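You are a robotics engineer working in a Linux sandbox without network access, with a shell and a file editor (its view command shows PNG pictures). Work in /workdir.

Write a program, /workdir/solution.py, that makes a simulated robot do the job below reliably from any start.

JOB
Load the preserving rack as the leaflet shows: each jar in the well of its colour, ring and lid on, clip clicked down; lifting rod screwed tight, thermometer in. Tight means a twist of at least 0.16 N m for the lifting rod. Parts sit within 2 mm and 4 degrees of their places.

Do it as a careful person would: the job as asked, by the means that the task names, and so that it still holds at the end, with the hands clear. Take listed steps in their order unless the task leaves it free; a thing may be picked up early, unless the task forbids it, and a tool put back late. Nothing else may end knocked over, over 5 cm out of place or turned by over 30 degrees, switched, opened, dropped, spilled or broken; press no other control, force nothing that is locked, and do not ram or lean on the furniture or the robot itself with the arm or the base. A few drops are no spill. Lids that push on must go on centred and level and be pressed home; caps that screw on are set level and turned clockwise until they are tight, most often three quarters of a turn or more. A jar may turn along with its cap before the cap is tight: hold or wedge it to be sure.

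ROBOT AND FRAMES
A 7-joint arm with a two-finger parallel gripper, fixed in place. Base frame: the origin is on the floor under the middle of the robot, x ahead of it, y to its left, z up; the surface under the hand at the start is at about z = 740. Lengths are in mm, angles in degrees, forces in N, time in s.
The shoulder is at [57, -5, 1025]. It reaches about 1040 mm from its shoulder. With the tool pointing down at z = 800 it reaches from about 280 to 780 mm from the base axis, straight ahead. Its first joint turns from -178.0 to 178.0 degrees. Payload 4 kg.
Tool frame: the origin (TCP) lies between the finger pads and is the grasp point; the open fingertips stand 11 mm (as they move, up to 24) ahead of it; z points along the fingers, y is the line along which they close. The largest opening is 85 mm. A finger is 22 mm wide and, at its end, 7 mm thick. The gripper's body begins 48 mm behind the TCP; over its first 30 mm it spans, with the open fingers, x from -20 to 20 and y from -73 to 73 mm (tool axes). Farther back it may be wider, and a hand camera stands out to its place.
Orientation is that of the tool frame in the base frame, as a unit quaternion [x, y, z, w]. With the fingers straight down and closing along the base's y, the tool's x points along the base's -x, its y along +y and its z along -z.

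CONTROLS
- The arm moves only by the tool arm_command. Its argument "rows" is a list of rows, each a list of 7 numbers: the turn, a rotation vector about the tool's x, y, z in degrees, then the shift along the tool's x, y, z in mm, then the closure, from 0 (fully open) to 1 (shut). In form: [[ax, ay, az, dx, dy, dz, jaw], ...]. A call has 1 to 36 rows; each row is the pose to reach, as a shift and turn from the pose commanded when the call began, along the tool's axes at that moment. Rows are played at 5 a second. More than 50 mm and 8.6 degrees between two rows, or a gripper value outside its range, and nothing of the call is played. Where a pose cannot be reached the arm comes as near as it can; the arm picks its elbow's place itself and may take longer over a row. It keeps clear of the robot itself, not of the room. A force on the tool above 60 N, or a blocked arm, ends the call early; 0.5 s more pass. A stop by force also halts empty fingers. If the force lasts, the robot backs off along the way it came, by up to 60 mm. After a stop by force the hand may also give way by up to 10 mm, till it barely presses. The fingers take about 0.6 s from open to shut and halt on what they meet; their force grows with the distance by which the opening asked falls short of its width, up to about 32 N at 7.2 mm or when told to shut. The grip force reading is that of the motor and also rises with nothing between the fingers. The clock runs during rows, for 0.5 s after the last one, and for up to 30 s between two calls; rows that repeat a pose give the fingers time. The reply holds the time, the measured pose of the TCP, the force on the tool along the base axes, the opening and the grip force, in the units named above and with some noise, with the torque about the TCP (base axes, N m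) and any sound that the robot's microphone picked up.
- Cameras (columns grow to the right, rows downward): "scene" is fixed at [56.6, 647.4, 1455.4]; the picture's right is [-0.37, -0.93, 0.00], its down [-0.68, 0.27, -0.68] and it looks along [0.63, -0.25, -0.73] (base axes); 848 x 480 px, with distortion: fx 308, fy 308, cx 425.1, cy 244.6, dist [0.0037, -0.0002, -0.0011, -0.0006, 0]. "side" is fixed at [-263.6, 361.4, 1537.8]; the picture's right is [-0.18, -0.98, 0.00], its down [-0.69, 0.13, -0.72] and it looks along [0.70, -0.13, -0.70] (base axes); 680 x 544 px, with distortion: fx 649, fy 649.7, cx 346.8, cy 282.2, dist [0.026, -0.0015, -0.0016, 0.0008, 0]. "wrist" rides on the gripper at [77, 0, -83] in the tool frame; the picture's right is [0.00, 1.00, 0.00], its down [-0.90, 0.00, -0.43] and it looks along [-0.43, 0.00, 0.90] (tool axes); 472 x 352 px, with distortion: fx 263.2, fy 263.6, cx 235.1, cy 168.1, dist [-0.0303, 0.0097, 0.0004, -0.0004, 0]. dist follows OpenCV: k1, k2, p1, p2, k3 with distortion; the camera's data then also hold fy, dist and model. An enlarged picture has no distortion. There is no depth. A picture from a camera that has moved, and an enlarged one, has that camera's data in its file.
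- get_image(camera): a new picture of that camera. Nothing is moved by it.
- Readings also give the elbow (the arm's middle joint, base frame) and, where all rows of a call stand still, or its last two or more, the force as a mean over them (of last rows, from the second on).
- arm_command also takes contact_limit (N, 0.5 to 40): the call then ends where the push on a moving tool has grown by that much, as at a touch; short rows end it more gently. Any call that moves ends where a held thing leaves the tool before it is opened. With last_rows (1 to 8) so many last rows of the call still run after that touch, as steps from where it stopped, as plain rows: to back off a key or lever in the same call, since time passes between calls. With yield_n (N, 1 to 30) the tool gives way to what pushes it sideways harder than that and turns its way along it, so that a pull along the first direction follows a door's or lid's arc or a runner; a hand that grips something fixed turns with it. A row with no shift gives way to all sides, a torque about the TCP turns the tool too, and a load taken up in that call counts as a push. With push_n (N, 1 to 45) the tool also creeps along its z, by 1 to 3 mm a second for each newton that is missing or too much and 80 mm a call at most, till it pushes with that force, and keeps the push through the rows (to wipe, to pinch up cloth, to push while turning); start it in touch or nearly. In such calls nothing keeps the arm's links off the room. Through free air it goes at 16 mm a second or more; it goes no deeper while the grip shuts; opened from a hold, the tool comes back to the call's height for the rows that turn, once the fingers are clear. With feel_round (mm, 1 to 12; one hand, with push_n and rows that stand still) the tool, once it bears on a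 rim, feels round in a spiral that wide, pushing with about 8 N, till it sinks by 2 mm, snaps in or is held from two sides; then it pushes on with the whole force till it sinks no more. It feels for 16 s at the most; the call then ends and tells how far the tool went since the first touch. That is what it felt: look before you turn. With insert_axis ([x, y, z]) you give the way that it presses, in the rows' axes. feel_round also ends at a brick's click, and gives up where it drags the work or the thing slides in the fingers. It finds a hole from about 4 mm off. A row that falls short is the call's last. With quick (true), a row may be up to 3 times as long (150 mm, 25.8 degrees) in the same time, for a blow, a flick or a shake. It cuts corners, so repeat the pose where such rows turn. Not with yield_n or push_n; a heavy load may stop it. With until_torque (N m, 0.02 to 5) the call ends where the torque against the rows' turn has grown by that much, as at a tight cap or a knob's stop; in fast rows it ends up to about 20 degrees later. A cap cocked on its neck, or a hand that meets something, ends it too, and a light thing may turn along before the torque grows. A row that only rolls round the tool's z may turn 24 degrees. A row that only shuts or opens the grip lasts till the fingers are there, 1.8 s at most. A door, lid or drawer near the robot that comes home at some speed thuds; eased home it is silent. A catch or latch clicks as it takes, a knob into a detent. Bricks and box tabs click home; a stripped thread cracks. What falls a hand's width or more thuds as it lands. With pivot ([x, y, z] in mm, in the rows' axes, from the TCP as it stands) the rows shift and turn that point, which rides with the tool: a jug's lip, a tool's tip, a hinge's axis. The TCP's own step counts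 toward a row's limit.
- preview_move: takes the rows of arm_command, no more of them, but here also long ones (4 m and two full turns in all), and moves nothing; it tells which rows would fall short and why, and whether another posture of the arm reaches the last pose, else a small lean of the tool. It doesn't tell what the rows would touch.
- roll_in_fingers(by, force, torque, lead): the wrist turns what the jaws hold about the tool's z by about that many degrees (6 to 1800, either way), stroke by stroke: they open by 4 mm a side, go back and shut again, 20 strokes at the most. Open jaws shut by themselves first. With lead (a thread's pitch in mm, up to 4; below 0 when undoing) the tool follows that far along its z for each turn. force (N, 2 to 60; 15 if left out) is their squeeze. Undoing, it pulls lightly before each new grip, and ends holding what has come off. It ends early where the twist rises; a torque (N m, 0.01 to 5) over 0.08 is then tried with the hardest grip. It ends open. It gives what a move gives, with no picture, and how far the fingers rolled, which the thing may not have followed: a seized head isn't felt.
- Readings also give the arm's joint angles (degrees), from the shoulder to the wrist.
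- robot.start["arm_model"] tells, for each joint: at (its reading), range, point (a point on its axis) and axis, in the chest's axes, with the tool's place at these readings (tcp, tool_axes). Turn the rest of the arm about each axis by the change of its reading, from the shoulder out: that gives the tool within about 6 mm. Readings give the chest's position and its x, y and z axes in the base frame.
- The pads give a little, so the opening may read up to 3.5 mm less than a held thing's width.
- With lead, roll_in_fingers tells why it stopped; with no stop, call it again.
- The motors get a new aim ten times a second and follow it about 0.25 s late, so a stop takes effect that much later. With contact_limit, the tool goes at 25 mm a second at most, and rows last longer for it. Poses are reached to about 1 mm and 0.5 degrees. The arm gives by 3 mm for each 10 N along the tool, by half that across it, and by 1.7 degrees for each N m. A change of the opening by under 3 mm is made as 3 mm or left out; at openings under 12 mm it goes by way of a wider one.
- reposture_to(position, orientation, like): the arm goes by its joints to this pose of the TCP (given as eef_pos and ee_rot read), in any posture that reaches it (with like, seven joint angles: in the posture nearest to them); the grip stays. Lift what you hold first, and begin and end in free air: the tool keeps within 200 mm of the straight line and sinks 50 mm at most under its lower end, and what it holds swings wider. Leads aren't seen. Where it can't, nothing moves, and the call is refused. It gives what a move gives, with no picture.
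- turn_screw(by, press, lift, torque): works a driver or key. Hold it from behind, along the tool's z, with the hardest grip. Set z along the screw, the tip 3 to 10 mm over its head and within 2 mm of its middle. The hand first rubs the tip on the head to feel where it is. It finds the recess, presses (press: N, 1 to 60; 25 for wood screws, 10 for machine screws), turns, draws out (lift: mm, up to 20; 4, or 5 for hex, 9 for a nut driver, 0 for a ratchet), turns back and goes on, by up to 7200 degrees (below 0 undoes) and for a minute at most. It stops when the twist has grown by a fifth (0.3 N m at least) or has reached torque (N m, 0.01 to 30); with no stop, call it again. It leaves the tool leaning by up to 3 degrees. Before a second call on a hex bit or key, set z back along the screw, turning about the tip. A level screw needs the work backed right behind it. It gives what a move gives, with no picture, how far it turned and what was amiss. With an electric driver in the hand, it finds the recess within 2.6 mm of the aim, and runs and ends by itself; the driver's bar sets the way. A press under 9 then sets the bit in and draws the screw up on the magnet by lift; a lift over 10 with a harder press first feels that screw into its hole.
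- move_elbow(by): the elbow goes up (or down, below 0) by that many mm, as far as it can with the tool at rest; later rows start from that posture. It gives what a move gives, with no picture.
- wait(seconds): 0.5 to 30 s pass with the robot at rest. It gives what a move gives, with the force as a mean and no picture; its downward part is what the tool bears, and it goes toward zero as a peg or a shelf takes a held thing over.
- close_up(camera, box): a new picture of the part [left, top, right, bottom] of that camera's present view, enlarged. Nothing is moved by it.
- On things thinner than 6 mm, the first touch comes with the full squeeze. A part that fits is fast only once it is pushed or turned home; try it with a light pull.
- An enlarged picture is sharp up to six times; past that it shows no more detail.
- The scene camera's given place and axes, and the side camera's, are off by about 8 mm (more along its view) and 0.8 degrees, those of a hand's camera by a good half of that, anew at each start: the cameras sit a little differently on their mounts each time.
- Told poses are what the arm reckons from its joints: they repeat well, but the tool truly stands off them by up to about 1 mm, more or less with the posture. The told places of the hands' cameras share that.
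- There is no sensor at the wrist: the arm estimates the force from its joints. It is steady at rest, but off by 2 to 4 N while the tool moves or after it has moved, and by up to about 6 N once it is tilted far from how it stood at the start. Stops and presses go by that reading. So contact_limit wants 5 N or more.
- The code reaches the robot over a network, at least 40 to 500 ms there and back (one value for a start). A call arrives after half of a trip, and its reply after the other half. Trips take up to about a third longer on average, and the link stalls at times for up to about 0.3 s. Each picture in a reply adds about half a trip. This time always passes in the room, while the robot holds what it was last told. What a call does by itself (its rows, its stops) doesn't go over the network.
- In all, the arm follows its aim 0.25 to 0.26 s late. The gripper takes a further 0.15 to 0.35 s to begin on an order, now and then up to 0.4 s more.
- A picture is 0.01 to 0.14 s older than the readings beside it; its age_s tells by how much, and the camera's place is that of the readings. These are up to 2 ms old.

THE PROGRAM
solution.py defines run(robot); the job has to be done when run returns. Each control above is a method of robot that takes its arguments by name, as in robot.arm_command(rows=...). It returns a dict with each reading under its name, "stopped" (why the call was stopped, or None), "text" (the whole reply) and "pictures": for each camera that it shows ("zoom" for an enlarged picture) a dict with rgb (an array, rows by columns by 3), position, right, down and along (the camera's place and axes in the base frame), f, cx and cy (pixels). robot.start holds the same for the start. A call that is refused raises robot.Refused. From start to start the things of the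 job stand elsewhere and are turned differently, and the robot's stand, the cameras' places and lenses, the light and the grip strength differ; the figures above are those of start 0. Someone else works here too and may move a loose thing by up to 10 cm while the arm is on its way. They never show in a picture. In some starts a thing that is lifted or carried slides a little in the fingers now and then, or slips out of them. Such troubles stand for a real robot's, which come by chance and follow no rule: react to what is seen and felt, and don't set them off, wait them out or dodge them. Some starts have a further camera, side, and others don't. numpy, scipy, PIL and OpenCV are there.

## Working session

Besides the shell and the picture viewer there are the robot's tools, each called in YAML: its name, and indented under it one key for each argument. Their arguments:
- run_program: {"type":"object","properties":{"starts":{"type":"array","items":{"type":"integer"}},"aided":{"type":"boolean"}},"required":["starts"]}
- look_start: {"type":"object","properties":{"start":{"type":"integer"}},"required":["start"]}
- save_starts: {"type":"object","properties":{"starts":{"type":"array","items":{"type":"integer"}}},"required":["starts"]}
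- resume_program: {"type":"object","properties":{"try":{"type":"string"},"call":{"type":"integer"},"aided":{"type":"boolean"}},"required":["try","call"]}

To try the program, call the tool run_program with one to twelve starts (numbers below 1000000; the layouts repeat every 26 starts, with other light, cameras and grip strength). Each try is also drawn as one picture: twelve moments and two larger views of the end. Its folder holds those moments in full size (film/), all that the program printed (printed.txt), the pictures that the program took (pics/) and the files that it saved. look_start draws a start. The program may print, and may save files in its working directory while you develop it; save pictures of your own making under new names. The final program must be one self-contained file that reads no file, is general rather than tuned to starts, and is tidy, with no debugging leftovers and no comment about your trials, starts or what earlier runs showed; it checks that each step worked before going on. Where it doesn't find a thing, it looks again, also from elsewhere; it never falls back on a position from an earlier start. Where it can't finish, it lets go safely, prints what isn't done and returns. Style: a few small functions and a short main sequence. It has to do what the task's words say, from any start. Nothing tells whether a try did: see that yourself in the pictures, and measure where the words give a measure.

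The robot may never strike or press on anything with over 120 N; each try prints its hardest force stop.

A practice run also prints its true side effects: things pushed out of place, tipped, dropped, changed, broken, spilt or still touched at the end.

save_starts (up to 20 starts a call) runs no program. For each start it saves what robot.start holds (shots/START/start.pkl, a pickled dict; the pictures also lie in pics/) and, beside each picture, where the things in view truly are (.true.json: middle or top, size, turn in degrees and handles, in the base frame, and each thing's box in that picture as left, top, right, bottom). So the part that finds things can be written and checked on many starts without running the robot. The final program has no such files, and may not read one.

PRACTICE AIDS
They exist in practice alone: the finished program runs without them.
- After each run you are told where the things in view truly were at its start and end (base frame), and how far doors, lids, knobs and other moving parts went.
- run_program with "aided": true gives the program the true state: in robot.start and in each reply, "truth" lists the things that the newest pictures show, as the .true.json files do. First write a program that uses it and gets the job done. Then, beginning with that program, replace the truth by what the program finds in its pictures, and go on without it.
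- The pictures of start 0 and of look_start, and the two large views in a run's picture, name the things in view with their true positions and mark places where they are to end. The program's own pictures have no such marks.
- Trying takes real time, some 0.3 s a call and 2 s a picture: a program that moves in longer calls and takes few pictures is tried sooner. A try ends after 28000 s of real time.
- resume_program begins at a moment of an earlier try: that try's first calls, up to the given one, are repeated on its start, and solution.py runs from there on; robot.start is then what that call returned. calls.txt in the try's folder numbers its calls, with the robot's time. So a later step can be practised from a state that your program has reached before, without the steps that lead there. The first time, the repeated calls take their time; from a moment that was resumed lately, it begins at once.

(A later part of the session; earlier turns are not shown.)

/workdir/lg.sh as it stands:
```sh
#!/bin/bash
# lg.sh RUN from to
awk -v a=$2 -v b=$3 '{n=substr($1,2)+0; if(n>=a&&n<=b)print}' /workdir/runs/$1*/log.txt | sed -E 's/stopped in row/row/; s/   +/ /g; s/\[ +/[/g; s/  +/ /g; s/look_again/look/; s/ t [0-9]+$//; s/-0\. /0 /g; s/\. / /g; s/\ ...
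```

run_program:
  starts: [61,62,63,64,65,66,67,68,69,70,71,72]

```text
start 61: the program ran to its end; ended at 1531 s after 1009 calls; force stops 0; side effects: none; picture: runs/040_start61/film.png
truly, at the start (base frame, mm): preserving rack middle [493.0, -128.0, 766.0], turned -91.0 degrees; green baby food jar middle [380.0, 299.0, 772.0], turned -175.0 degrees; rubber sealing ring middle [535.0, 170.0, 756.0], turned 5.0 degrees; glass jar lid middle [431.0, -298.0, 746.0], turned -168.0 degrees; orange baby food jar middle [439.0, 92.0, 772.0], turned -25.0 degrees; rubber sealing ring middle [543.0, 76.0, 756.0], turned 5.0 degrees; glass jar lid middle [326.0, -222.0, 746.0], turned 126.0 degrees; yellow baby food jar middle [358.0, 137.0, 772.0], turned -1.0 degrees; rubber sealing ring middle [621.0, 177.0, 756.0], turned 5.0 degrees; glass jar lid middle [391.0, -491.0, 746.0], turned -140.0 degrees; purple baby food jar middle [441.0, 211.0, 772.0], turned 90.0 degrees; rubber sealing ring middle [629.0, 83.0, 756.0], turned 5.0 degrees; glass jar lid middle [795.0, -320.0, 746.0], turned 11.0 degrees; preserving thermometer middle [646.0, -215.0, 752.0], turned 146.0 degrees; spring clip middle [328.0, -28.0, 748.0], turned 78.0 degrees; spring clip middle [489.0, -484.0, 748.0], turned -51.0 degrees
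truly, at the end (base frame, mm): preserving rack middle [493.0, -128.0, 766.0], turned -91.0 degrees; green baby food jar middle [446.0, -80.0, 779.0], turned 124.0 degrees; rubber sealing ring middle [546.0, -82.0, 804.0], turned 89.0 degrees; glass jar lid middle [446.0, -80.0, 811.0], turned -139.0 degrees; orange baby food jar middle [444.0, -174.0, 779.0], turned -71.0 degrees; rubber sealing ring middle [439.0, -173.0, 804.0], turned -91.0 degrees; glass jar lid middle [443.0, -173.0, 811.0], turned 155.0 degrees; yellow baby food jar middle [538.0, -176.0, 779.0], turned -4.0 degrees; rubber sealing ring middle [543.0, -176.0, 804.0], turned 90.0 degrees; glass jar lid middle [540.0, -82.0, 811.0], turned -81.0 degrees; purple baby food jar middle [540.0, -81.0, 779.0], turned 44.0 degrees; rubber sealing ring middle [440.0, -80.0, 804.0], turned -90.0 degrees; glass jar lid middle [538.0, -175.0, 811.0], turned 68.0 degrees; preserving thermometer middle [581.0, -130.0, 803.0], turned 55.0 degrees; spring clip middle [540.0, -81.0, 810.0], turned 89.0 degrees; spring clip middle [444.0, -174.0, 810.0], turned -91.0 degrees
[490] Trouble: no way to bring the lid to its place
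[628] Trouble: the fingers missed the lid

start 62: the program ran to its end; ended at 1546 s after 871 calls; force stops 0; side effects: none; picture: runs/040_start62/film.png
truly, at the start (base frame, mm): preserving rack middle [500.0, 0.0, 766.0], turned -90.0 degrees; green baby food jar middle [722.0, 304.0, 772.0], turned 89.0 degrees; rubber sealing ring middle [507.0, 352.0, 756.0], turned -9.0 degrees; glass jar lid middle [359.0, -179.0, 746.0], turned 94.0 degrees; orange baby food jar middle [399.0, 242.0, 772.0], turned -82.0 degrees; rubber sealing ring middle [492.0, 258.0, 756.0], turned -9.0 degrees; glass jar lid middle [438.0, -385.0, 746.0], turned -172.0 degrees; yellow baby food jar middle [359.0, 342.0, 772.0], turned -144.0 degrees; rubber sealing ring middle [592.0, 338.0, 756.0], turned -9.0 degrees; glass jar lid middle [488.0, -186.0, 746.0], turned -54.0 degrees; purple baby food jar middle [341.0, 159.0, 772.0], turned 96.0 degrees; rubber sealing ring middle [577.0, 245.0, 756.0], turned -9.0 degrees; glass jar lid middle [658.0, -53.0, 746.0], turned 1.0 degrees; preserving thermometer middle [629.0, -199.0, 752.0], turned -96.0 degrees; spring clip middle [654.0, 115.0, 748.0], turned 45.0 degrees; spring clip middle [579.0, -138.0, 748.0], turned 177.0 degrees
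truly, at the end (base frame, mm): preserving rack middle [500.0, 0.0, 766.0], turned -90.0 degrees; green baby food jar middle [452.0, 47.0, 779.0], turned 74.0 degrees; rubber sealing ring middle [551.0, 48.0, 804.0], turned 89.0 degrees; glass jar lid middle [451.0, -46.0, 811.0], turned 139.0 degrees; orange baby food jar middle [452.0, -46.0, 779.0], turned -145.0 degrees; rubber sealing ring middle [447.0, -46.0, 804.0], turned -90.0 degrees; glass jar lid middle [546.0, 48.0, 811.0], turned -113.0 degrees; yellow baby food jar middle [546.0, -46.0, 779.0], turned -159.0 degrees; rubber sealing ring middle [551.0, -46.0, 804.0], turned 91.0 degrees; glass jar lid middle [452.0, 47.0, 811.0], turned -9.0 degrees; purple baby food jar middle [546.0, 48.0, 779.0], turned 66.0 degrees; rubber sealing ring middle [447.0, 47.0, 804.0], turned -90.0 degrees; glass jar lid middle [546.0, -46.0, 811.0], turned 1.0 degrees; preserving thermometer middle [588.0, 1.0, 804.0], turned -16.0 degrees; spring clip middle [546.0, -46.0, 810.0], turned 90.0 degrees; spring clip middle [546.0, 48.0, 810.0], turned -90.0 degrees

start 63: the program ran to its end; ended at 2185 s after 1570 calls; force stops 0; side effects: none; picture: runs/040_start63/film.png
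truly, at the start (base frame, mm): preserving rack middle [434.0, 280.0, 766.0], turned -45.0 degrees; green baby food jar middle [236.0, 308.0, 772.0], turned -51.0 degrees; rubber sealing ring middle [281.0, 568.0, 756.0], turned 41.0 degrees; glass jar lid middle [545.0, 40.0, 746.0], turned -101.0 degrees; orange baby food jar middle [200.0, 397.0, 772.0], turned 3.0 degrees; rubber sealing ring middle [343.0, 496.0, 756.0], turned 41.0 degrees; glass jar lid middle [705.0, -111.0, 746.0], turned 114.0 degrees; yellow baby food jar middle [109.0, 527.0, 772.0], turned -11.0 degrees; rubber sealing ring middle [346.0, 624.0, 756.0], turned 41.0 degrees; glass jar lid middle [522.0, 154.0, 746.0], turned -128.0 degrees; purple baby food jar middle [301.0, 359.0, 772.0], turned -45.0 degrees; rubber sealing ring middle [408.0, 552.0, 756.0], turned 41.0 degrees; glass jar lid middle [780.0, -25.0, 746.0], turned -177.0 degrees; preserving thermometer middle [900.0, 299.0, 752.0], turned 60.0 degrees; spring clip middle [639.0, 12.0, 748.0], turned -153.0 degrees; spring clip middle [667.0, 275.0, 748.0], turned 71.0 degrees
truly, at the end (base frame, mm): preserving rack middle [434.0, 280.0, 766.0], turned -45.0 degrees; green baby food jar middle [367.0, 281.0, 779.0], turned -65.0 degrees; rubber sealing ring middle [437.0, 350.0, 804.0], turned 134.0 degrees; glass jar lid middle [433.0, 214.0, 811.0], turned -12.0 degrees; orange baby food jar middle [433.0, 214.0, 779.0], turned -58.0 degrees; rubber sealing ring middle [429.0, 210.0, 804.0], turned -45.0 degrees; glass jar lid middle [434.0, 346.0, 811.0], turned 176.0 degrees; yellow baby food jar middle [502.0, 281.0, 779.0], turned -10.0 degrees; rubber sealing ring middle [506.0, 284.0, 804.0], turned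 137.0 degrees; glass jar lid middle [368.0, 281.0, 811.0], turned -98.0 degrees; purple baby food jar middle [434.0, 346.0, 779.0], turned -76.0 degrees; rubber sealing ring middle [363.0, 276.0, 804.0], turned -44.0 degrees; glass jar lid middle [501.0, 281.0, 811.0], turned -145.0 degrees; preserving thermometer middle [496.0, 343.0, 803.0], turned -12.0 degrees; spring clip middle [433.0, 214.0, 810.0], turned 135.0 degrees; spring clip middle [434.0, 346.0, 810.0], turned -45.0 degrees
[168] Trouble: the green jar is not where it should be
[608] Trouble: the clip did not arrive
[826] Trouble: the hand met something at the clip
[1022] Trouble: the lifting rod did not arrive
[1155] Trouble: the lifting rod did not arrive
[1274] Trouble: the lifting rod did not come up
[1437] Trouble: the thermometer did not arrive

start 64: the program ran to its end; ended at 1533 s after 927 calls; force stops 0; side effects: none; picture: runs/040_start64/film.png
truly, at the start (base frame, mm): preserving rack middle [436.0, 192.0, 766.0], turned 46.0 degrees; green baby food jar middle [233.0, 345.0, 772.0], turned -55.0 degrees; rubber sealing ring middle [335.0, 482.0, 756.0], turned 44.0 degrees; glass jar lid middle [557.0, -21.0, 746.0], turned -18.0 degrees; orange baby food jar middle [511.0, 360.0, 772.0], turned 97.0 degrees; rubber sealing ring middle [401.0, 414.0, 756.0], turned 44.0 degrees; glass jar lid middle [625.0, -80.0, 746.0], turned -125.0 degrees; yellow baby food jar middle [190.0, 493.0, 772.0], turned -152.0 degrees; rubber sealing ring middle [396.0, 542.0, 756.0], turned 44.0 degrees; glass jar lid middle [632.0, 224.0, 746.0], turned 147.0 degrees; purple baby food jar middle [598.0, 317.0, 772.0], turned 40.0 degrees; rubber sealing ring middle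 [463.0, 474.0, 756.0], turned 44.0 degrees; glass jar lid middle [738.0, 27.0, 746.0], turned 137.0 degrees; preserving thermometer middle [907.0, 186.0, 752.0], turned 54.0 degrees; spring clip middle [603.0, 36.0, 748.0], turned -63.0 degrees; spring clip middle [530.0, 73.0, 748.0], turned 24.0 degrees
truly, at the end (base frame, mm): preserving rack middle [436.0, 192.0, 766.0], turned 46.0 degrees; green baby food jar middle [437.0, 125.0, 779.0], turned -115.0 degrees; rubber sealing ring middle [365.0, 194.0, 804.0], turned -134.0 degrees; glass jar lid middle [502.0, 192.0, 811.0], turned -17.0 degrees; orange baby food jar middle [502.0, 192.0, 779.0], turned 68.0 degrees; rubber sealing ring middle [441.0, 122.0, 804.0], turned 45.0 degrees; glass jar lid middle [437.0, 125.0, 811.0], turned -109.0 degrees; yellow baby food jar middle [435.0, 257.0, 779.0], turned 154.0 degrees; rubber sealing ring middle [431.0, 261.0, 804.0], turned -134.0 degrees; glass jar lid middle [369.0, 190.0, 811.0], turned 147.0 degrees; purple baby food jar middle [369.0, 190.0, 779.0], turned 41.0 degrees; rubber sealing ring middle [506.0, 188.0, 804.0], turned 45.0 degrees; glass jar lid middle [435.0, 257.0, 811.0], turned 168.0 degrees; preserving thermometer middle [374.0, 252.0, 803.0], turned 34.0 degrees; spring clip middle [369.0, 190.0, 810.0], turned -135.0 degrees; spring clip middle [437.0, 125.0, 810.0], turned 46.0 degrees
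[213] Trouble: the fingers missed the yellow jar
[740] Trouble: the lifting rod is not where it should be

start 65: the program ran to its end; ended at 1550 s after 971 calls; force stops 0; side effects: none; picture: runs/040_start65/film.png
truly, at the start (base frame, mm): preserving rack middle [548.0, 104.0, 766.0], turned 2.0 degrees; green baby food jar middle [378.0, 276.0, 772.0], turned 68.0 degrees; rubber sealing ring middle [543.0, 433.0, 756.0], turned 9.0 degrees; glass jar lid middle [379.0, 37.0, 746.0], turned -135.0 degrees; orange baby food jar middle [317.0, 361.0, 772.0], turned -97.0 degrees; rubber sealing ring middle [557.0, 339.0, 756.0], turned 9.0 degrees; glass jar lid middle [560.0, -71.0, 746.0], turned 134.0 degrees; yellow baby food jar middle [436.0, 499.0, 772.0], turned -168.0 degrees; rubber sealing ring middle [628.0, 446.0, 756.0], turned 9.0 degrees; glass jar lid middle [394.0, -138.0, 746.0], turned -2.0 degrees; purple baby food jar middle [334.0, 122.0, 772.0], turned -176.0 degrees; rubber sealing ring middle [642.0, 352.0, 756.0], turned 9.0 degrees; glass jar lid middle [398.0, -283.0, 746.0], turned -5.0 degrees; preserving thermometer middle [684.0, -71.0, 752.0], turned 96.0 degrees; spring clip middle [480.0, -254.0, 748.0], turned 174.0 degrees; spring clip middle [564.0, -150.0, 748.0], turned 6.0 degrees
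truly, at the end (base frame, mm): preserving rack middle [548.0, 104.0, 766.0], turned 2.0 degrees; green baby food jar middle [501.0, 55.0, 779.0], turned -5.0 degrees; rubber sealing ring middle [499.0, 154.0, 804.0], turned -178.0 degrees; glass jar lid middle [595.0, 59.0, 811.0], turned -134.0 degrees; orange baby food jar middle [595.0, 59.0, 779.0], turned -156.0 degrees; rubber sealing ring middle [502.0, 49.0, 804.0], turned 3.0 degrees; glass jar lid middle [592.0, 152.0, 811.0], turned 166.0 degrees; yellow baby food jar middle [593.0, 153.0, 779.0], turned 96.0 degrees; rubber sealing ring middle [592.0, 157.0, 804.0], turned -179.0 degrees; glass jar lid middle [501.0, 56.0, 811.0], turned 30.0 degrees; purple baby food jar middle [499.0, 149.0, 779.0], turned -176.0 degrees; rubber sealing ring middle [596.0, 53.0, 804.0], turned 1.0 degrees; glass jar lid middle [498.0, 148.0, 811.0], turned 57.0 degrees; preserving thermometer middle [545.0, 191.0, 803.0], turned 29.0 degrees; spring clip middle [595.0, 59.0, 810.0], turned -178.0 degrees; spring clip middle [501.0, 55.0, 810.0], turned 2.0 degrees
[162] Trouble: the purple jar is not where it should be
[335] Trouble: the yellow jar did not come up

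start 66: the program ran to its end; ended at 1540 s after 959 calls; force stops 0; side effects: none; picture: runs/040_start66/film.png
truly, at the start (base frame, mm): preserving rack middle [495.0, 354.0, 766.0], turned -45.0 degrees; green baby food jar middle [323.0, 291.0, 772.0], turned 6.0 degrees; rubber sealing ring middle [327.0, 577.0, 756.0], turned 47.0 degrees; glass jar lid middle [501.0, 136.0, 746.0], turned -15.0 degrees; orange baby food jar middle [332.0, 408.0, 772.0], turned -120.0 degrees; rubber sealing ring middle [396.0, 512.0, 756.0], turned 47.0 degrees; glass jar lid middle [546.0, 50.0, 746.0], turned -56.0 degrees; yellow baby food jar middle [214.0, 658.0, 772.0], turned -18.0 degrees; rubber sealing ring middle [386.0, 640.0, 756.0], turned 47.0 degrees; glass jar lid middle [405.0, 212.0, 746.0], turned -30.0 degrees; purple baby food jar middle [253.0, 509.0, 772.0], turned -131.0 degrees; rubber sealing ring middle [455.0, 575.0, 756.0], turned 47.0 degrees; glass jar lid middle [687.0, 106.0, 746.0], turned 77.0 degrees; preserving thermometer middle [889.0, 308.0, 755.0], turned -70.0 degrees; spring clip middle [745.0, 45.0, 748.0], turned 46.0 degrees; spring clip middle [741.0, 393.0, 748.0], turned 135.0 degrees
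truly, at the end (base frame, mm): preserving rack middle [495.0, 354.0, 766.0], turned -45.0 degrees; green baby food jar middle [428.0, 353.0, 779.0], turned 6.0 degrees; rubber sealing ring middle [500.0, 424.0, 804.0], turned 135.0 degrees; glass jar lid middle [429.0, 353.0, 811.0], turned 15.0 degrees; orange baby food jar middle [495.0, 288.0, 779.0], turned -166.0 degrees; rubber sealing ring middle [491.0, 285.0, 804.0], turned -45.0 degrees; glass jar lid middle [495.0, 421.0, 811.0], turned -11.0 degrees; yellow baby food jar middle [561.0, 354.0, 779.0], turned -4.0 degrees; rubber sealing ring middle [565.0, 358.0, 804.0], turned 134.0 degrees; glass jar lid middle [495.0, 289.0, 811.0], turned -30.0 degrees; purple baby food jar middle [496.0, 420.0, 779.0], turned -162.0 degrees; rubber sealing ring middle [424.0, 349.0, 804.0], turned -45.0 degrees; glass jar lid middle [561.0, 355.0, 811.0], turned 109.0 degrees; preserving thermometer middle [558.0, 415.0, 803.0], turned 12.0 degrees; spring clip middle [496.0, 420.0, 810.0], turned -45.0 degrees; spring clip middle [561.0, 354.0, 810.0], turned 135.0 degrees
[603] Trouble: the clip did not arrive
[776] Trouble: the lifting rod is not where it should be

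start 67: the program ran to its end; ended at 1786 s after 974 calls; force stops 0; side effects: none; picture: runs/040_start67/film.png
truly, at the start (base frame, mm): preserving rack middle [339.0, 291.0, 766.0], turned -40.0 degrees; green baby food jar middle [74.0, 500.0, 772.0], turned -126.0 degrees; rubber sealing ring middle [239.0, 628.0, 756.0], turned 51.0 degrees; glass jar lid middle [474.0, 47.0, 746.0], turned 94.0 degrees; orange baby food jar middle [452.0, 436.0, 772.0], turned -134.0 degrees; rubber sealing ring middle [313.0, 569.0, 756.0], turned 51.0 degrees; glass jar lid middle [620.0, -20.0, 746.0], turned 56.0 degrees; yellow baby food jar middle [97.0, 596.0, 772.0], turned -30.0 degrees; rubber sealing ring middle [293.0, 695.0, 756.0], turned 51.0 degrees; glass jar lid middle [642.0, 194.0, 746.0], turned -127.0 degrees; purple baby food jar middle [435.0, 534.0, 772.0], turned 27.0 degrees; rubber sealing ring middle [367.0, 636.0, 756.0], turned 51.0 degrees; glass jar lid middle [738.0, 122.0, 746.0], turned 73.0 degrees; preserving thermometer middle [506.0, 175.0, 752.0], turned -174.0 degrees; spring clip middle [657.0, 66.0, 748.0], turned -175.0 degrees; spring clip middle [553.0, 324.0, 748.0], turned 30.0 degrees
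truly, at the end (base frame, mm): preserving rack middle [339.0, 291.0, 766.0], turned -40.0 degrees; green baby food jar middle [273.0, 284.0, 779.0], turned 179.0 degrees; rubber sealing ring middle [336.0, 360.0, 804.0], turned 141.0 degrees; glass jar lid middle [345.0, 225.0, 811.0], turned 114.0 degrees; orange baby food jar middle [345.0, 225.0, 779.0], turned -174.0 degrees; rubber sealing ring middle [270.0, 280.0, 804.0], turned -40.0 degrees; glass jar lid middle [273.0, 284.0, 811.0], turned 106.0 degrees; yellow baby food jar middle [405.0, 297.0, 779.0], turned -39.0 degrees; rubber sealing ring middle [408.0, 301.0, 804.0], turned 141.0 degrees; glass jar lid middle [332.0, 356.0, 811.0], turned -91.0 degrees; purple baby food jar middle [332.0, 356.0, 779.0], turned 18.0 degrees; rubber sealing ring middle [341.0, 220.0, 804.0], turned -39.0 degrees; glass jar lid middle [404.0, 297.0, 811.0], turned 106.0 degrees; preserving thermometer middle [394.0, 360.0, 803.0], turned -126.0 degrees; spring clip middle [273.0, 284.0, 810.0], turned -40.0 degrees; spring clip middle [345.0, 225.0, 810.0], turned -40.0 degrees
[289] Trouble: the clip did not come up
[619] Trouble: the clip did not arrive

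start 68: the program ran to its end; ended at 1669 s after 1082 calls; force stops 0; side effects: none; picture: runs/040_start68/film.png
truly, at the start (base frame, mm): preserving rack middle [566.0, 283.0, 766.0], turned -45.0 degrees; green baby food jar middle [393.0, 349.0, 772.0], turned 10.0 degrees; rubber sealing ring middle [382.0, 534.0, 756.0], turned 35.0 degrees; glass jar lid middle [551.0, 74.0, 746.0], turned -17.0 degrees; orange baby food jar middle [354.0, 254.0, 772.0], turned 57.0 degrees; rubber sealing ring middle [437.0, 456.0, 756.0], turned 35.0 degrees; glass jar lid middle [652.0, 134.0, 746.0], turned -135.0 degrees; yellow baby food jar middle [251.0, 400.0, 772.0], turned 102.0 degrees; rubber sealing ring middle [453.0, 583.0, 756.0], turned 35.0 degrees; glass jar lid middle [857.0, 22.0, 746.0], turned 43.0 degrees; purple baby food jar middle [415.0, 195.0, 772.0], turned -154.0 degrees; rubber sealing ring middle [507.0, 505.0, 756.0], turned 35.0 degrees; glass jar lid middle [758.0, 45.0, 746.0], turned 177.0 degrees; preserving thermometer middle [903.0, 234.0, 756.0], turned -109.0 degrees; spring clip middle [794.0, 125.0, 748.0], turned -28.0 degrees; spring clip middle [678.0, -24.0, 748.0], turned 16.0 degrees
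truly, at the end (base frame, mm): preserving rack middle [566.0, 283.0, 766.0], turned -45.0 degrees; green baby food jar middle [499.0, 282.0, 779.0], turned -5.0 degrees; rubber sealing ring middle [637.0, 286.0, 804.0], turned 135.0 degrees; glass jar lid middle [566.0, 215.0, 811.0], turned -2.0 degrees; orange baby food jar middle [566.0, 215.0, 779.0], turned 27.0 degrees; rubber sealing ring middle [562.0, 212.0, 804.0], turned -45.0 degrees; glass jar lid middle [498.0, 282.0, 811.0], turned -119.0 degrees; yellow baby food jar middle [633.0, 283.0, 779.0], turned 118.0 degrees; rubber sealing ring middle [570.0, 353.0, 804.0], turned 135.0 degrees; glass jar lid middle [632.0, 283.0, 811.0], turned 73.0 degrees; purple baby food jar middle [566.0, 349.0, 779.0], turned -138.0 degrees; rubber sealing ring middle [495.0, 278.0, 804.0], turned -45.0 degrees; glass jar lid middle [565.0, 348.0, 811.0], turned -152.0 degrees; preserving thermometer middle [628.0, 346.0, 803.0], turned 79.0 degrees; spring clip middle [566.0, 215.0, 810.0], turned -45.0 degrees; spring clip middle [566.0, 349.0, 810.0], turned -45.0 degrees
[295] Trouble: the clip did not arrive
[603] Trouble: the clip did not arrive

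start 69: the program ran to its end; ended at 490 s after 514 calls; force stops 0; side effects: none; picture: runs/040_start69/film.png
truly, at the start (base frame, mm): preserving rack middle [519.0, -163.0, 766.0], turned -89.0 degrees; green baby food jar middle [390.0, 107.0, 772.0], turned 86.0 degrees; rubber sealing ring middle [530.0, 107.0, 756.0], turned 1.0 degrees; glass jar lid middle [357.0, -549.0, 746.0], turned 82.0 degrees; orange baby food jar middle [340.0, 22.0, 772.0], turned 69.0 degrees; rubber sealing ring middle [532.0, 12.0, 756.0], turned 1.0 degrees; glass jar lid middle [293.0, -295.0, 746.0], turned 115.0 degrees; yellow baby food jar middle [459.0, 228.0, 772.0], turned 72.0 degrees; rubber sealing ring middle [616.0, 109.0, 756.0], turned 1.0 degrees; glass jar lid middle [469.0, -608.0, 746.0], turned 162.0 degrees; purple baby food jar middle [748.0, 136.0, 772.0], turned 130.0 degrees; rubber sealing ring middle [618.0, 14.0, 756.0], turned 1.0 degrees; glass jar lid middle [612.0, -359.0, 746.0], turned -87.0 degrees; preserving thermometer middle [674.0, -621.0, 752.0], turned -10.0 degrees; spring clip middle [345.0, -79.0, 748.0], turned -53.0 degrees; spring clip middle [559.0, -498.0, 748.0], turned 118.0 degrees
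truly, at the end (base frame, mm): preserving rack middle [519.0, -163.0, 766.0], turned -89.0 degrees; green baby food jar middle [472.0, -117.0, 779.0], turned 117.0 degrees; rubber sealing ring middle [530.0, 106.0, 756.0], turned 1.0 degrees; glass jar lid middle [357.0, -549.0, 746.0], turned 82.0 degrees; orange baby food jar middle [472.0, -211.0, 779.0], turned 115.0 degrees; rubber sealing ring middle [532.0, 11.0, 756.0], turned 1.0 degrees; glass jar lid middle [293.0, -295.0, 746.0], turned 115.0 degrees; yellow baby food jar middle [567.0, -209.0, 779.0], turned 73.0 degrees; rubber sealing ring middle [616.0, 108.0, 756.0], turned 1.0 degrees; glass jar lid middle [469.0, -608.0, 746.0], turned 162.0 degrees; purple baby food jar middle [565.0, -116.0, 779.0], turned 123.0 degrees; rubber sealing ring middle [466.0, -211.0, 804.0], turned -89.0 degrees; glass jar lid middle [612.0, -359.0, 746.0], turned -87.0 degrees; preserving thermometer middle [674.0, -621.0, 752.0], turned -10.0 degrees; spring clip middle [345.0, -79.0, 748.0], turned -53.0 degrees; spring clip middle [559.0, -498.0, 748.0], turned 118.0 degrees
[478] Trouble: no free way for the arm
[482] Trouble: no free way for the arm
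[486] Trouble: no free way for the arm
[490] Trouble: no free way for the arm
[494] Trouble: no free way for the arm
[498] Trouble: no free way for the arm
[502] Trouble: no free way for the arm
[506] Trouble: no free way for the arm
[510] Trouble: no free way for the arm
[514] Trouble: no free way for the arm
[514] TROUBLE gave up

start 70: the program ran to its end; ended at 1584 s after 740 calls; force stops 0; side effects: none; picture: runs/040_start70/film.png
truly, at the start (base frame, mm): preserving rack middle [569.0, 201.0, 766.0], turned -50.0 degrees; green baby food jar middle [270.0, 426.0, 772.0], turned 172.0 degrees; rubber sealing ring middle [424.0, 453.0, 756.0], turned 44.0 degrees; glass jar lid middle [380.0, 155.0, 746.0], turned 22.0 degrees; orange baby food jar middle [196.0, 372.0, 772.0], turned -70.0 degrees; rubber sealing ring middle [490.0, 385.0, 756.0], turned 44.0 degrees; glass jar lid middle [816.0, -48.0, 746.0], turned 160.0 degrees; yellow baby food jar middle [253.0, 280.0, 772.0], turned 132.0 degrees; rubber sealing ring middle [486.0, 513.0, 756.0], turned 44.0 degrees; glass jar lid middle [600.0, -28.0, 746.0], turned -20.0 degrees; purple baby food jar middle [368.0, 295.0, 772.0], turned -140.0 degrees; rubber sealing ring middle [552.0, 445.0, 756.0], turned 44.0 degrees; glass jar lid middle [443.0, 77.0, 746.0], turned 8.0 degrees; preserving thermometer middle [720.0, -115.0, 752.0], turned 5.0 degrees; spring clip middle [731.0, 270.0, 748.0], turned -67.0 degrees; spring clip middle [883.0, 12.0, 748.0], turned -36.0 degrees
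truly, at the end (base frame, mm): preserving rack middle [569.0, 201.0, 766.0], turned -50.0 degrees; green baby food jar middle [502.0, 207.0, 779.0], turned 121.0 degrees; rubber sealing ring middle [579.0, 272.0, 804.0], turned 130.0 degrees; glass jar lid middle [564.0, 135.0, 811.0], turned 3.0 degrees; orange baby food jar middle [564.0, 135.0, 779.0], turned -151.0 degrees; rubber sealing ring middle [559.0, 132.0, 804.0], turned -49.0 degrees; glass jar lid middle [636.0, 196.0, 811.0], turned -175.0 degrees; yellow baby food jar middle [636.0, 196.0, 779.0], turned 158.0 degrees; rubber sealing ring middle [640.0, 200.0, 804.0], turned 130.0 degrees; glass jar lid middle [574.0, 267.0, 811.0], turned 5.0 degrees; purple baby food jar middle [575.0, 267.0, 779.0], turned -175.0 degrees; rubber sealing ring middle [498.0, 204.0, 804.0], turned -49.0 degrees; glass jar lid middle [502.0, 207.0, 811.0], turned 18.0 degrees; preserving thermometer middle [637.0, 257.0, 803.0], turned 37.0 degrees; spring clip middle [636.0, 196.0, 810.0], turned 130.0 degrees; spring clip middle [502.0, 207.0, 810.0], turned 130.0 degrees

start 71: the program ran to its end; ended at 1579 s after 1105 calls; force stops 0; side effects: none; picture: runs/040_start71/film.png
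truly, at the start (base frame, mm): preserving rack middle [460.0, 232.0, 766.0], turned -91.0 degrees; green baby food jar middle [362.0, 705.0, 772.0], turned -72.0 degrees; rubber sealing ring middle [465.0, 522.0, 756.0], turned 0.0 degrees; glass jar lid middle [286.0, 142.0, 746.0], turned -155.0 degrees; orange baby food jar middle [286.0, 396.0, 772.0], turned 87.0 degrees; rubber sealing ring middle [465.0, 427.0, 756.0], turned 0.0 degrees; glass jar lid middle [302.0, 27.0, 746.0], turned -95.0 degrees; yellow baby food jar middle [372.0, 530.0, 772.0], turned -4.0 degrees; rubber sealing ring middle [551.0, 521.0, 756.0], turned 0.0 degrees; glass jar lid middle [518.0, 80.0, 746.0], turned 179.0 degrees; purple baby food jar middle [370.0, 443.0, 772.0], turned 156.0 degrees; rubber sealing ring middle [551.0, 426.0, 756.0], turned 0.0 degrees; glass jar lid middle [483.0, -58.0, 746.0], turned 81.0 degrees; preserving thermometer middle [421.0, -164.0, 752.0], turned -102.0 degrees; spring clip middle [274.0, -157.0, 748.0], turned -69.0 degrees; spring clip middle [281.0, 301.0, 748.0], turned -152.0 degrees
truly, at the end (base frame, mm): preserving rack middle [460.0, 232.0, 766.0], turned -91.0 degrees; green baby food jar middle [413.0, 278.0, 779.0], turned -102.0 degrees; rubber sealing ring middle [513.0, 278.0, 804.0], turned 90.0 degrees; glass jar lid middle [412.0, 185.0, 811.0], turned -155.0 degrees; orange baby food jar middle [412.0, 185.0, 779.0], turned 59.0 degrees; rubber sealing ring middle [406.0, 185.0, 804.0], turned -90.0 degrees; glass jar lid middle [506.0, 183.0, 811.0], turned -141.0 degrees; yellow baby food jar middle [506.0, 184.0, 779.0], turned -34.0 degrees; rubber sealing ring middle [511.0, 184.0, 804.0], turned 91.0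 degrees; glass jar lid middle [507.0, 278.0, 811.0], turned -151.0 degrees; purple baby food jar middle [507.0, 278.0, 779.0], turned 96.0 degrees; rubber sealing ring middle [407.0, 278.0, 804.0], turned -90.0 degrees; glass jar lid middle [413.0, 277.0, 811.0], turned 126.0 degrees; preserving thermometer middle [547.0, 232.0, 803.0], turned -138.0 degrees; spring clip middle [507.0, 278.0, 810.0], turned -90.0 degrees; spring clip middle [412.0, 185.0, 810.0], turned 90.0 degrees
[190] Trouble: the orange jar is not where it should be
[609] Trouble: the hand met something at the clip
[737] Trouble: the hand met something at the clip

start 72: the program ran to its end; ended at 1349 s after 752 calls; force stops 0; side effects: none; picture: runs/040_start72/film.png
truly, at the start (base frame, mm): preserving rack middle [496.0, -213.0, 766.0], turned -90.0 degrees; green baby food jar middle [361.0, -24.0, 772.0], turned 97.0 degrees; rubber sealing ring middle [539.0, 51.0, 756.0], turned 0.0 degrees; glass jar lid middle [554.0, -597.0, 746.0], turned 85.0 degrees; orange baby food jar middle [336.0, -254.0, 772.0], turned -2.0 degrees; rubber sealing ring middle [539.0, -44.0, 756.0], turned 0.0 degrees; glass jar lid middle [361.0, -605.0, 746.0], turned -95.0 degrees; yellow baby food jar middle [509.0, 189.0, 772.0], turned 168.0 degrees; rubber sealing ring middle [625.0, 51.0, 756.0], turned 0.0 degrees; glass jar lid middle [319.0, -125.0, 746.0], turned -145.0 degrees; purple baby food jar middle [409.0, 121.0, 772.0], turned 89.0 degrees; rubber sealing ring middle [625.0, -44.0, 756.0], turned 0.0 degrees; glass jar lid middle [335.0, -366.0, 746.0], turned 78.0 degrees; preserving thermometer middle [522.0, -613.0, 752.0], turned 174.0 degrees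; spring clip middle [735.0, -478.0, 748.0], turned 88.0 degrees; spring clip middle [559.0, -490.0, 748.0], turned 9.0 degrees
truly, at the end (base frame, mm): preserving rack middle [496.0, -213.0, 766.0], turned -90.0 degrees; green baby food jar middle [448.0, -166.0, 779.0], turned 81.0 degrees; rubber sealing ring middle [548.0, -167.0, 804.0], turned 90.0 degrees; glass jar lid middle [542.0, -260.0, 811.0], turned 99.0 degrees; orange baby food jar middle [448.0, -259.0, 779.0], turned 12.0 degrees; rubber sealing ring middle [442.0, -165.0, 804.0], turned -91.0 degrees; glass jar lid middle [543.0, -166.0, 811.0], turned -51.0 degrees; yellow baby food jar middle [542.0, -260.0, 779.0], turned 168.0 degrees; rubber sealing ring middle [547.0, -260.0, 804.0], turned 91.0 degrees; glass jar lid middle [447.0, -259.0, 811.0], turned -146.0 degrees; purple baby food jar middle [543.0, -167.0, 779.0], turned 58.0 degrees; rubber sealing ring middle [442.0, -259.0, 804.0], turned -90.0 degrees; glass jar lid middle [448.0, -165.0, 811.0], turned 122.0 degrees; preserving thermometer middle [584.0, -214.0, 803.0], turned 169.0 degrees; spring clip middle [542.0, -260.0, 810.0], turned 90.0 degrees; spring clip middle [543.0, -167.0, 810.0], turned -91.0 degrees
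```

```bash
cd /workdir; tail -60 runs/040_start69/log.txt | cut -c1-250 | head -42; for r in runs/040_*; do echo $r $(grep -c "rose to the torque" $r/log.txt) $(grep -c snap $r/log.txt) $(tail -1 $r/log.txt); done
```

```text
[476]    preview (row 5: joint 1 at its end (1 is at the shoulder); short by 12.0 mm and 3.0 degrees; another posture of the arm reaches the last pose)
[477]    preview (row 5: joint 1 at its end (1 is at the shoulder); short by 12.0 mm and 3.0 degrees; another posture of the arm reaches the last pose)
[478]    preview (row 4: joint 1 at its end (1 is at the shoulder); short by 7.0 mm and 2.0 degrees; another posture of the arm reaches the last pose)
[478] !! Trouble: no free way for the arm
[478] approach lid polar [376. -52. 763.   0.   0.  -8.] open 70 cost 0.0 t 895
[479]    preview (row 5: joint 1 at its end (1 is at the shoulder); short by 9.0 mm and 3.0 degrees; another posture of the arm reaches the last pose)
[480]    preview (row 6: joint 1 at its end (1 is at the shoulder); short by 9.0 mm and 3.0 degrees; another posture of the arm reaches the last pose)
[481]    preview (row 6: joint 1 at its end (1 is at the shoulder); short by 9.0 mm and 3.0 degrees; another posture of the arm reaches the last pose)
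[482]    preview (row 5: joint 1 at its end (1 is at the shoulder); short by 5.0 mm and 2.0 degrees; another posture of the arm reaches the last pose)
[482] !! Trouble: no free way for the arm
[482] approach lid polar [376. -52. 763.  -0.  -0.  22.] open 70 cost 0.0 t 899
[483]    preview (row 3: joint 1 at its end (1 is at the shoulder); short by 16.0 mm and 3.0 degrees; another posture of the arm reaches the last pose)
[484]    preview (row 4: joint 1 at its end (1 is at the shoulder); short by 17.0 mm and 3.0 degrees; another posture of the arm reaches the last pose)
[485]    preview (row 4: joint 1 at its end (1 is at the shoulder); short by 17.0 mm and 3.0 degrees; another posture of the arm reaches the last pose)
[486]    preview (row 3: joint 1 at its end (1 is at the shoulder); short by 12.0 mm and 2.0 degrees; another posture of the arm reaches the last pose)
[486] !! Trouble: no free way for the arm
[486] approach lid polar [376. -52. 763.   0.   0. -23.] open 70 cost 0.0 t 904
[487]    preview (row 6: joint 1 at its end (1 is at the shoulder); short by 5.0 mm and 2.0 degrees; another posture of the arm reaches the last pose)
[488]    preview (row 7: joint 1 at its end (1 is at the shoulder); short by 7.0 mm and 3.0 degrees; another posture of the arm reaches the last pose)
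[489]    preview (row 7: joint 1 at its end (1 is at the shoulder); short by 7.0 mm and 3.0 degrees; another posture of the arm reaches the last pose)
[490]    preview (row 7: joint 1 at its end (1 is at the shoulder); short by 17.0 mm and 7.0 degrees; another posture of the arm reaches the last pose)
[490] !! Trouble: no free way for the arm
[490] approach lid polar [376. -52. 763.  -0.  -0.  37.] open 70 cost 0.0 t 909
[491]    preview (row 3: joint 1 at its end (1 is at the shoulder); short by 16.0 mm and 2.0 degrees; another posture of the arm reaches the last pose)
[492]    preview (row 4: joint 1 at its end (1 is at the shoulder); short by 16.0 mm and 1.0 degrees; another posture of the arm reaches the last pose)
[493]    preview (row 4: joint 1 at its end (1 is at the shoulder); short by 16.0 mm and 1.0 degrees; another posture of the arm reaches the last pose)
[494]    preview (row 3: joint 1 at its end (1 is at the shoulder); short by 36.0 mm and 3.0 degrees; another posture of the arm reaches the last pose)
[494] !! Trouble: no free way for the arm
[494] approach lid polar [376. -52. 763.   0.   0. -38.] open 70 cost 0.0 t 915
[495]    preview (row 7: joint 1 at its end (1 is at the shoulder); short by 6.0 mm and 3.0 degrees; another posture of the arm reaches the last pose)
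[496]    preview (row 8: joint 1 at its end (1 is at the shoulder); short by 6.0 mm and 3.0 degrees; another posture of the arm reaches the last pose)
[497]    preview (row 8: joint 1 at its end (1 is at the shoulder); short by 6.0 mm and 3.0 degrees; another posture of the arm reaches the last pose)
[498]    preview (row 8: joint 1 at its end (1 is at the shoulder); short by 15.0 mm and 7.0 degrees; another posture of the arm reaches the last pose)
[498] !! Trouble: no free way for the arm
[498] approach lid polar [376. -52. 763.  -0.  -0.  52.] open 70 cost 0.0 t 923
[499]    preview (row 3: joint 1 at its end (1 is at the shoulder); short by 16.0 mm and 0.0 degrees; another posture of the arm reaches the last pose)
[500]    preview (row 4: joint 1 at its end (1 is at the shoulder); short by 13.0 mm and 0.0 degrees; another posture of the arm reaches the last pose)
[501]    preview (row 4: joint 1 at its end (1 is at the shoulder); short by 13.0 mm and 0.0 degrees; another posture of the arm reaches the last pose)
[502]    preview (row 3: joint 1 at its end (1 is at the shoulder); short by 35.0 mm and 1.0 degrees; another posture of the arm reaches the last pose)
[502] !! Trouble: no free way for the arm
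[502] approach lid polar [376. -52. 763.   0.   0. -53.] open 70 cost 0.0 t 933
[503]    preview (row 8: joint 1 at its end (1 is at the shoulder); short by 5.0 mm and 2.0 degrees; another posture of the arm reaches the last pose)
runs/040_start61 1 4 [1009] real 1594.9373381137848
runs/040_start62 1 4 [871] real 1327.827872991562
runs/040_start63 1 4 [1570] real 2027.015730381012
runs/040_start64 1 4 [927] real 1538.3311297893524
runs/040_start65 1 4 [971] real 1686.6976609230042
runs/040_start66 1 4 [959] real 1395.1115493774414
runs/040_start67 1 4 [974] real 1660.9460809230804
runs/040_start68 1 4 [1082] real 1658.8381478786469
runs/040_start69 0 0 [514] real 955.3860170841217
runs/040_start70 1 4 [740] real 1252.5881924629211
runs/040_start71 1 4 [1105] real 1767.7621955871582
runs/040_start72 1 4 [752] real 1218.85671043396
```

View /workdir/runs/040_start69/film.png

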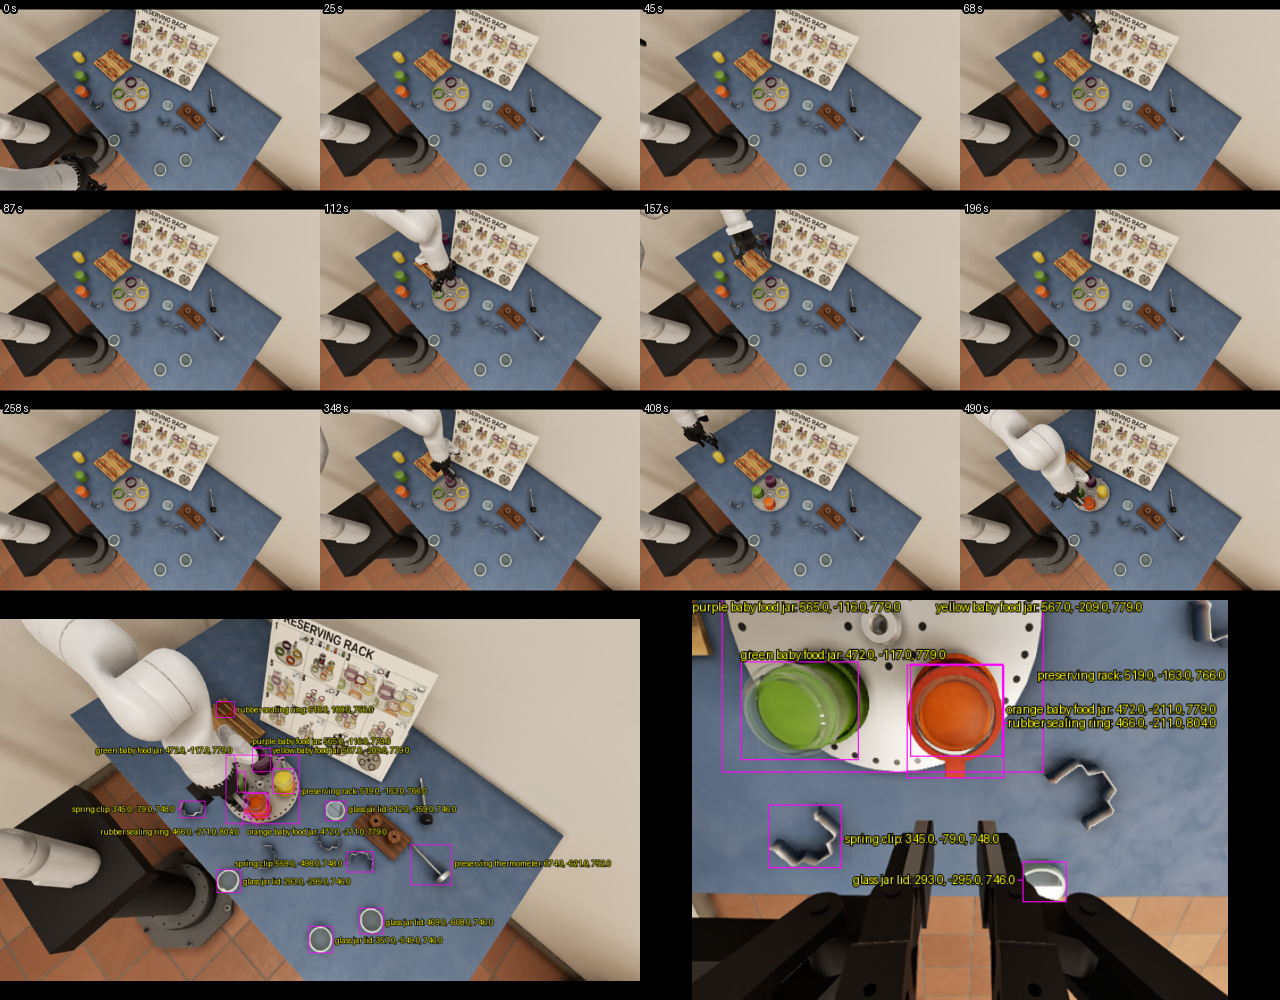

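```bash
cd /workdir; head -40 runs/040_start69/log.txt | cut -c1-230; grep -c "preview (row" runs/040_start*/log.txt; grep -h repo runs/040_start*/log.txt runs/038_start*/log.txt | cut -c1-200 | awk -F'\\[' '{print $NF}' | sort -n | sed -n '1,4p;$p' ; head -5 runs/040_start69/calls.txt | cut -c1-400
```

```text
[2]    repo [234.5, -414.6, 1030.3] F [0.9, -0.1, -0.8] w 85.3   [-66.3, 20.3, 1.5, 84.3, -0.6, 75.6, 0.5]
[39]    preview (row 2: the arm would meet the robot's body; short by 16.0 mm and 1.0 degrees; another posture of the arm reaches the last pose)
[40]    preview (row 5: the arm would meet the robot's body; short by 19.0 mm and 2.0 degrees; another posture of the arm reaches the last pose)
[41]    preview (row 5: the arm would meet the robot's body; short by 19.0 mm and 2.0 degrees; another posture of the arm reaches the last pose)
[42]    preview (row 2: the arm would meet the robot's body; short by 16.0 mm and 1.0 degrees; another posture of the arm reaches the last pose)
[63]    preview (row 1: joint 1 at its end (1 is at the shoulder); short by 19.0 mm and 2.0 degrees; another posture of the arm reaches the last pose)
[64]    preview (row 1: joint 1 at its end (1 is at the shoulder); short by 2.0 mm and 4.0 degrees; another posture of the arm reaches the last pose)
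[65]    preview (row 1: joint 1 at its end (1 is at the shoulder); short by 2.0 mm and 4.0 degrees; another posture of the arm reaches the last pose)
[66]    preview (row 1: joint 1 at its end (1 is at the shoulder); short by 19.0 mm and 2.0 degrees; another posture of the arm reaches the last pose)
[67]    preview (row 1: joint 1 at its end (1 is at the shoulder); short by 18.0 mm and 2.0 degrees; another posture of the arm reaches the last pose)
[68]    preview (row 1: joint 1 at its end (1 is at the shoulder); short by 2.0 mm and 4.0 degrees; another posture of the arm reaches the last pose)
[69]    preview (row 1: joint 1 at its end (1 is at the shoulder); short by 2.0 mm and 4.0 degrees; another posture of the arm reaches the last pose)
[70]    preview (row 1: joint 1 at its end (1 is at the shoulder); short by 18.0 mm and 2.0 degrees; another posture of the arm reaches the last pose)
[71]    preview (row 1: joint 1 at its end (1 is at the shoulder); short by 20.0 mm and 1.0 degrees; another posture of the arm reaches the last pose)
[72]    preview (row 1: joint 1 at its end (1 is at the shoulder); short by 2.0 mm and 4.0 degrees; another posture of the arm reaches the last pose)
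[73]    preview (row 1: joint 1 at its end (1 is at the shoulder); short by 2.0 mm and 4.0 degrees; another posture of the arm reaches the last pose)
[74]    preview (row 1: joint 1 at its end (1 is at the shoulder); short by 20.0 mm and 1.0 degrees; another posture of the arm reaches the last pose)
[75]    preview (row 1: joint 1 at its end (1 is at the shoulder); short by 10.0 mm and 0.0 degrees; another posture of the arm reaches the last pose)
[76]    preview (row 1: joint 1 at its end (1 is at the shoulder); short by 2.0 mm and 4.0 degrees; another posture of the arm reaches the last pose)
[77]    preview (row 1: joint 1 at its end (1 is at the shoulder); short by 2.0 mm and 4.0 degrees; another posture of the arm reaches the last pose)
[78]    preview (row 1: joint 1 at its end (1 is at the shoulder); short by 10.0 mm and 0.0 degrees; another posture of the arm reaches the last pose)
[119]    preview (row 1: joint 1 at its end (1 is at the shoulder); short by 16.0 mm and 1.0 degrees; another posture of the arm reaches the last pose)
[120]    preview (row 6: joint 1 at its end (1 is at the shoulder); short by 21.0 mm and 2.0 degrees; another posture of the arm reaches the last pose)
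[121]    preview (row 6: joint 1 at its end (1 is at the shoulder); short by 21.0 mm and 2.0 degrees; another posture of the arm reaches the last pose)
[122]    preview (row 1: joint 1 at its end (1 is at the shoulder); short by 16.0 mm and 1.0 degrees; another posture of the arm reaches the last pose)
[123]    preview (row 1: joint 1 at its end (1 is at the shoulder); short by 16.0 mm and 1.0 degrees; another posture of the arm reaches the last pose)
[124]    preview (row 6: joint 1 at its end (1 is at the shoulder); short by 21.0 mm and 2.0 degrees; another posture of the arm reaches the last pose)
[125]    preview (row 6: joint 1 at its end (1 is at the shoulder); short by 21.0 mm and 2.0 degrees; another posture of the arm reaches the last pose)
[126]    preview (row 1: joint 1 at its end (1 is at the shoulder); short by 16.0 mm and 1.0 degrees; another posture of the arm reaches the last pose)
[127]    preview (row 1: joint 1 at its end (1 is at the shoulder); short by 16.0 mm and 1.0 degrees; another posture of the arm reaches the last pose)
[128]    preview (row 6: joint 1 at its end (1 is at the shoulder); short by 21.0 mm and 2.0 degrees; another posture of the arm reaches the last pose)
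[129]    preview (row 6: joint 1 at its end (1 is at the shoulder); short by 21.0 mm and 2.0 degrees; another posture of the arm reaches the last pose)
[130]    preview (row 1: joint 1 at its end (1 is at the shoulder); short by 16.0 mm and 1.0 degrees; another posture of the arm reaches the last pose)
[131]    preview (row 1: joint 1 at its end (1 is at the shoulder); short by 18.0 mm and 1.0 degrees; another posture of the arm reaches the last pose)
[132]    preview (row 6: joint 1 at its end (1 is at the shoulder); short by 21.0 mm and 2.0 degrees; another posture of the arm reaches the last pose)
[133]    preview (row 6: joint 1 at its end (1 is at the shoulder); short by 21.0 mm and 2.0 degrees; another posture of the arm reaches the last pose)
[134]    preview (row 1: joint 1 at its end (1 is at the shoulder); short by 18.0 mm and 1.0 degrees; another posture of the arm reaches the last pose)
[143]    preview (row 9: joint 1 at its end (1 is at the shoulder); short by 19.0 mm and 5.0 degrees; another posture of the arm reaches the last pose)
[144]    preview (row 16: joint 1 at its end (1 is at the shoulder); short by 1.0 mm and 7.0 degrees; another posture of the arm reaches the last pose)
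[145]    preview (row 16: joint 1 at its end (1 is at the shoulder); short by 1.0 mm and 7.0 degrees; another posture of the arm reaches the last pose)
runs/040_start61/log.txt:0
runs/040_start62/log.txt:0
runs/040_start63/log.txt:0
runs/040_start64/log.txt:0
runs/040_start65/log.txt:0
runs/040_start66/log.txt:0
runs/040_start67/log.txt:0
runs/040_start68/log.txt:0
runs/040_start69/log.txt:148
runs/040_start70/log.txt:0
runs/040_start71/log.txt:0
runs/040_start72/log.txt:0
-66.3, 20.3, 1.5, 84.3, -0.6, 75.6, 0.5]
-51.8, 20.3, -0.2, 84.4, 0.2, 75.3, -0.4]
-38.6, 20.5, -1.1, 84.2, 0.2, 75.6, -0.1]
-29.6, 20.3, 1.6, 84.4, -0.4, 75.4, 0.5]
75.1, 20.2, 0.1, 84.5, 0.0, 75.3, 0.0]
1 1.3 s arm_command
2 7.8 s reposture_to
3 7.8 s preview_move
4 9.4 s arm_command
5 10.5 s wait
```

```bash
cd /workdir; grep -h " roll " runs/040_*/log.txt runs/038_*/log.txt | awk -F'\\[' '{print $NF}' | awk -F, '{print $3}' | sort -n | tr '\n' ' '; echo; ./lg.sh 040_start61 478 640 | cut -c1-220
```

```text
 -10.1  -8.2  -7.6  -6.9  -6.6  18.8  18.9  19.5  19.9  20.7  21.2  21.4  21.5  22.8  23.8  26.0  28.0  28.4  30.6  32.8  33.0  33.4  34.4  34.4  35.0  35.0  35.0  35.1  35.3  35.5  35.6  35.8  36.3  36.5  36.8  37.1  37.2  37.3  38.0  38.0  38.4  39.6  41.4  41.9  42.2  42.2  43.0  43.3  43.9  47.8  49.0  49.4  50.2  50.7  51.3  52.2  52.2  52.7  53.0  53.8  53.9  54.3  54.8 
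[481] look #82 lid m 0.73 d [-0.7 0.6 0 ] [0 0 0] [540 -81.9 805 ] yaw 58.7 tilt 0.0 
[481] STEP 12 seat_lid yellow
[481] approach lid polar [800 -24 766 24 -18 54] open 70 cost 2.5
[485] look #83 lid m 1.00 d [-0.2 -0.6 0 ] [0 0 -0] [794.6 -320.8 740 ] yaw -0.0 tilt 0.0 
[485] look #83 lid m 0.94 d [0 0.2 0 ] [0 0 -0] [794.6 -320.7 740 ] yaw -0.0 tilt 0.0 
[490] width 53.7
[490] !! Trouble: no way to bring the lid to its place
[496] lower [799 -24 766 24 -17 54] err [0.8 -1.5 0.1] [-0.2 0.1 -0.1]
[499] repo [463.7, -199.2, 1031.0] F [1.5, 1.4, 1.1] w 70.7 [-25.2, 20.2, 1.8, 84.4, -0.7, 75.4, 0.7]
[611] check_load #111 ring m 0.63 d [0.7 0.6 0 ] [0 0 0.2] [445.4 -80 805.7] yaw 179.6 tilt 0.7 
[615] check_load #112 ring m 0.71 d [-0.3 -0.1 0 ] [0 0 0] [540.5 -81.2 806 ] yaw -1.4 tilt 0.9 
[619] check_load #113 ring m 1.00 d [-0.1 -0.3 0 ] [0 0 -0.1] [537.5 -176.6 805.4] yaw -0.5 tilt 0.7 
[619] found 0 122s lifti 543,-288,756:0.80 
[619] approach lid polar [800 -24 765 34 -25 54] open 70 cost 3.5
[623] look #114 lid m 0.83 d [-0.8 -0.7 0 ] [0 0 0] [795.2 -322.2 740 ] yaw 0.0 tilt 0.0 
[623] look #114 lid m 0.86 d [0.2 0.2 0 ] [0 0 0] [795.4 -322 740 ] yaw 0.0 tilt 0.0 
[628] !! Trouble: the fingers missed the lid
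[630] repo [470.6, -183.1, 1030.4] F [-0.9, 1.5, 2.2] w 70.0 [-24.5, 20.1, -0.5, 84.7, 0.2, 74.9, 0.3]
```

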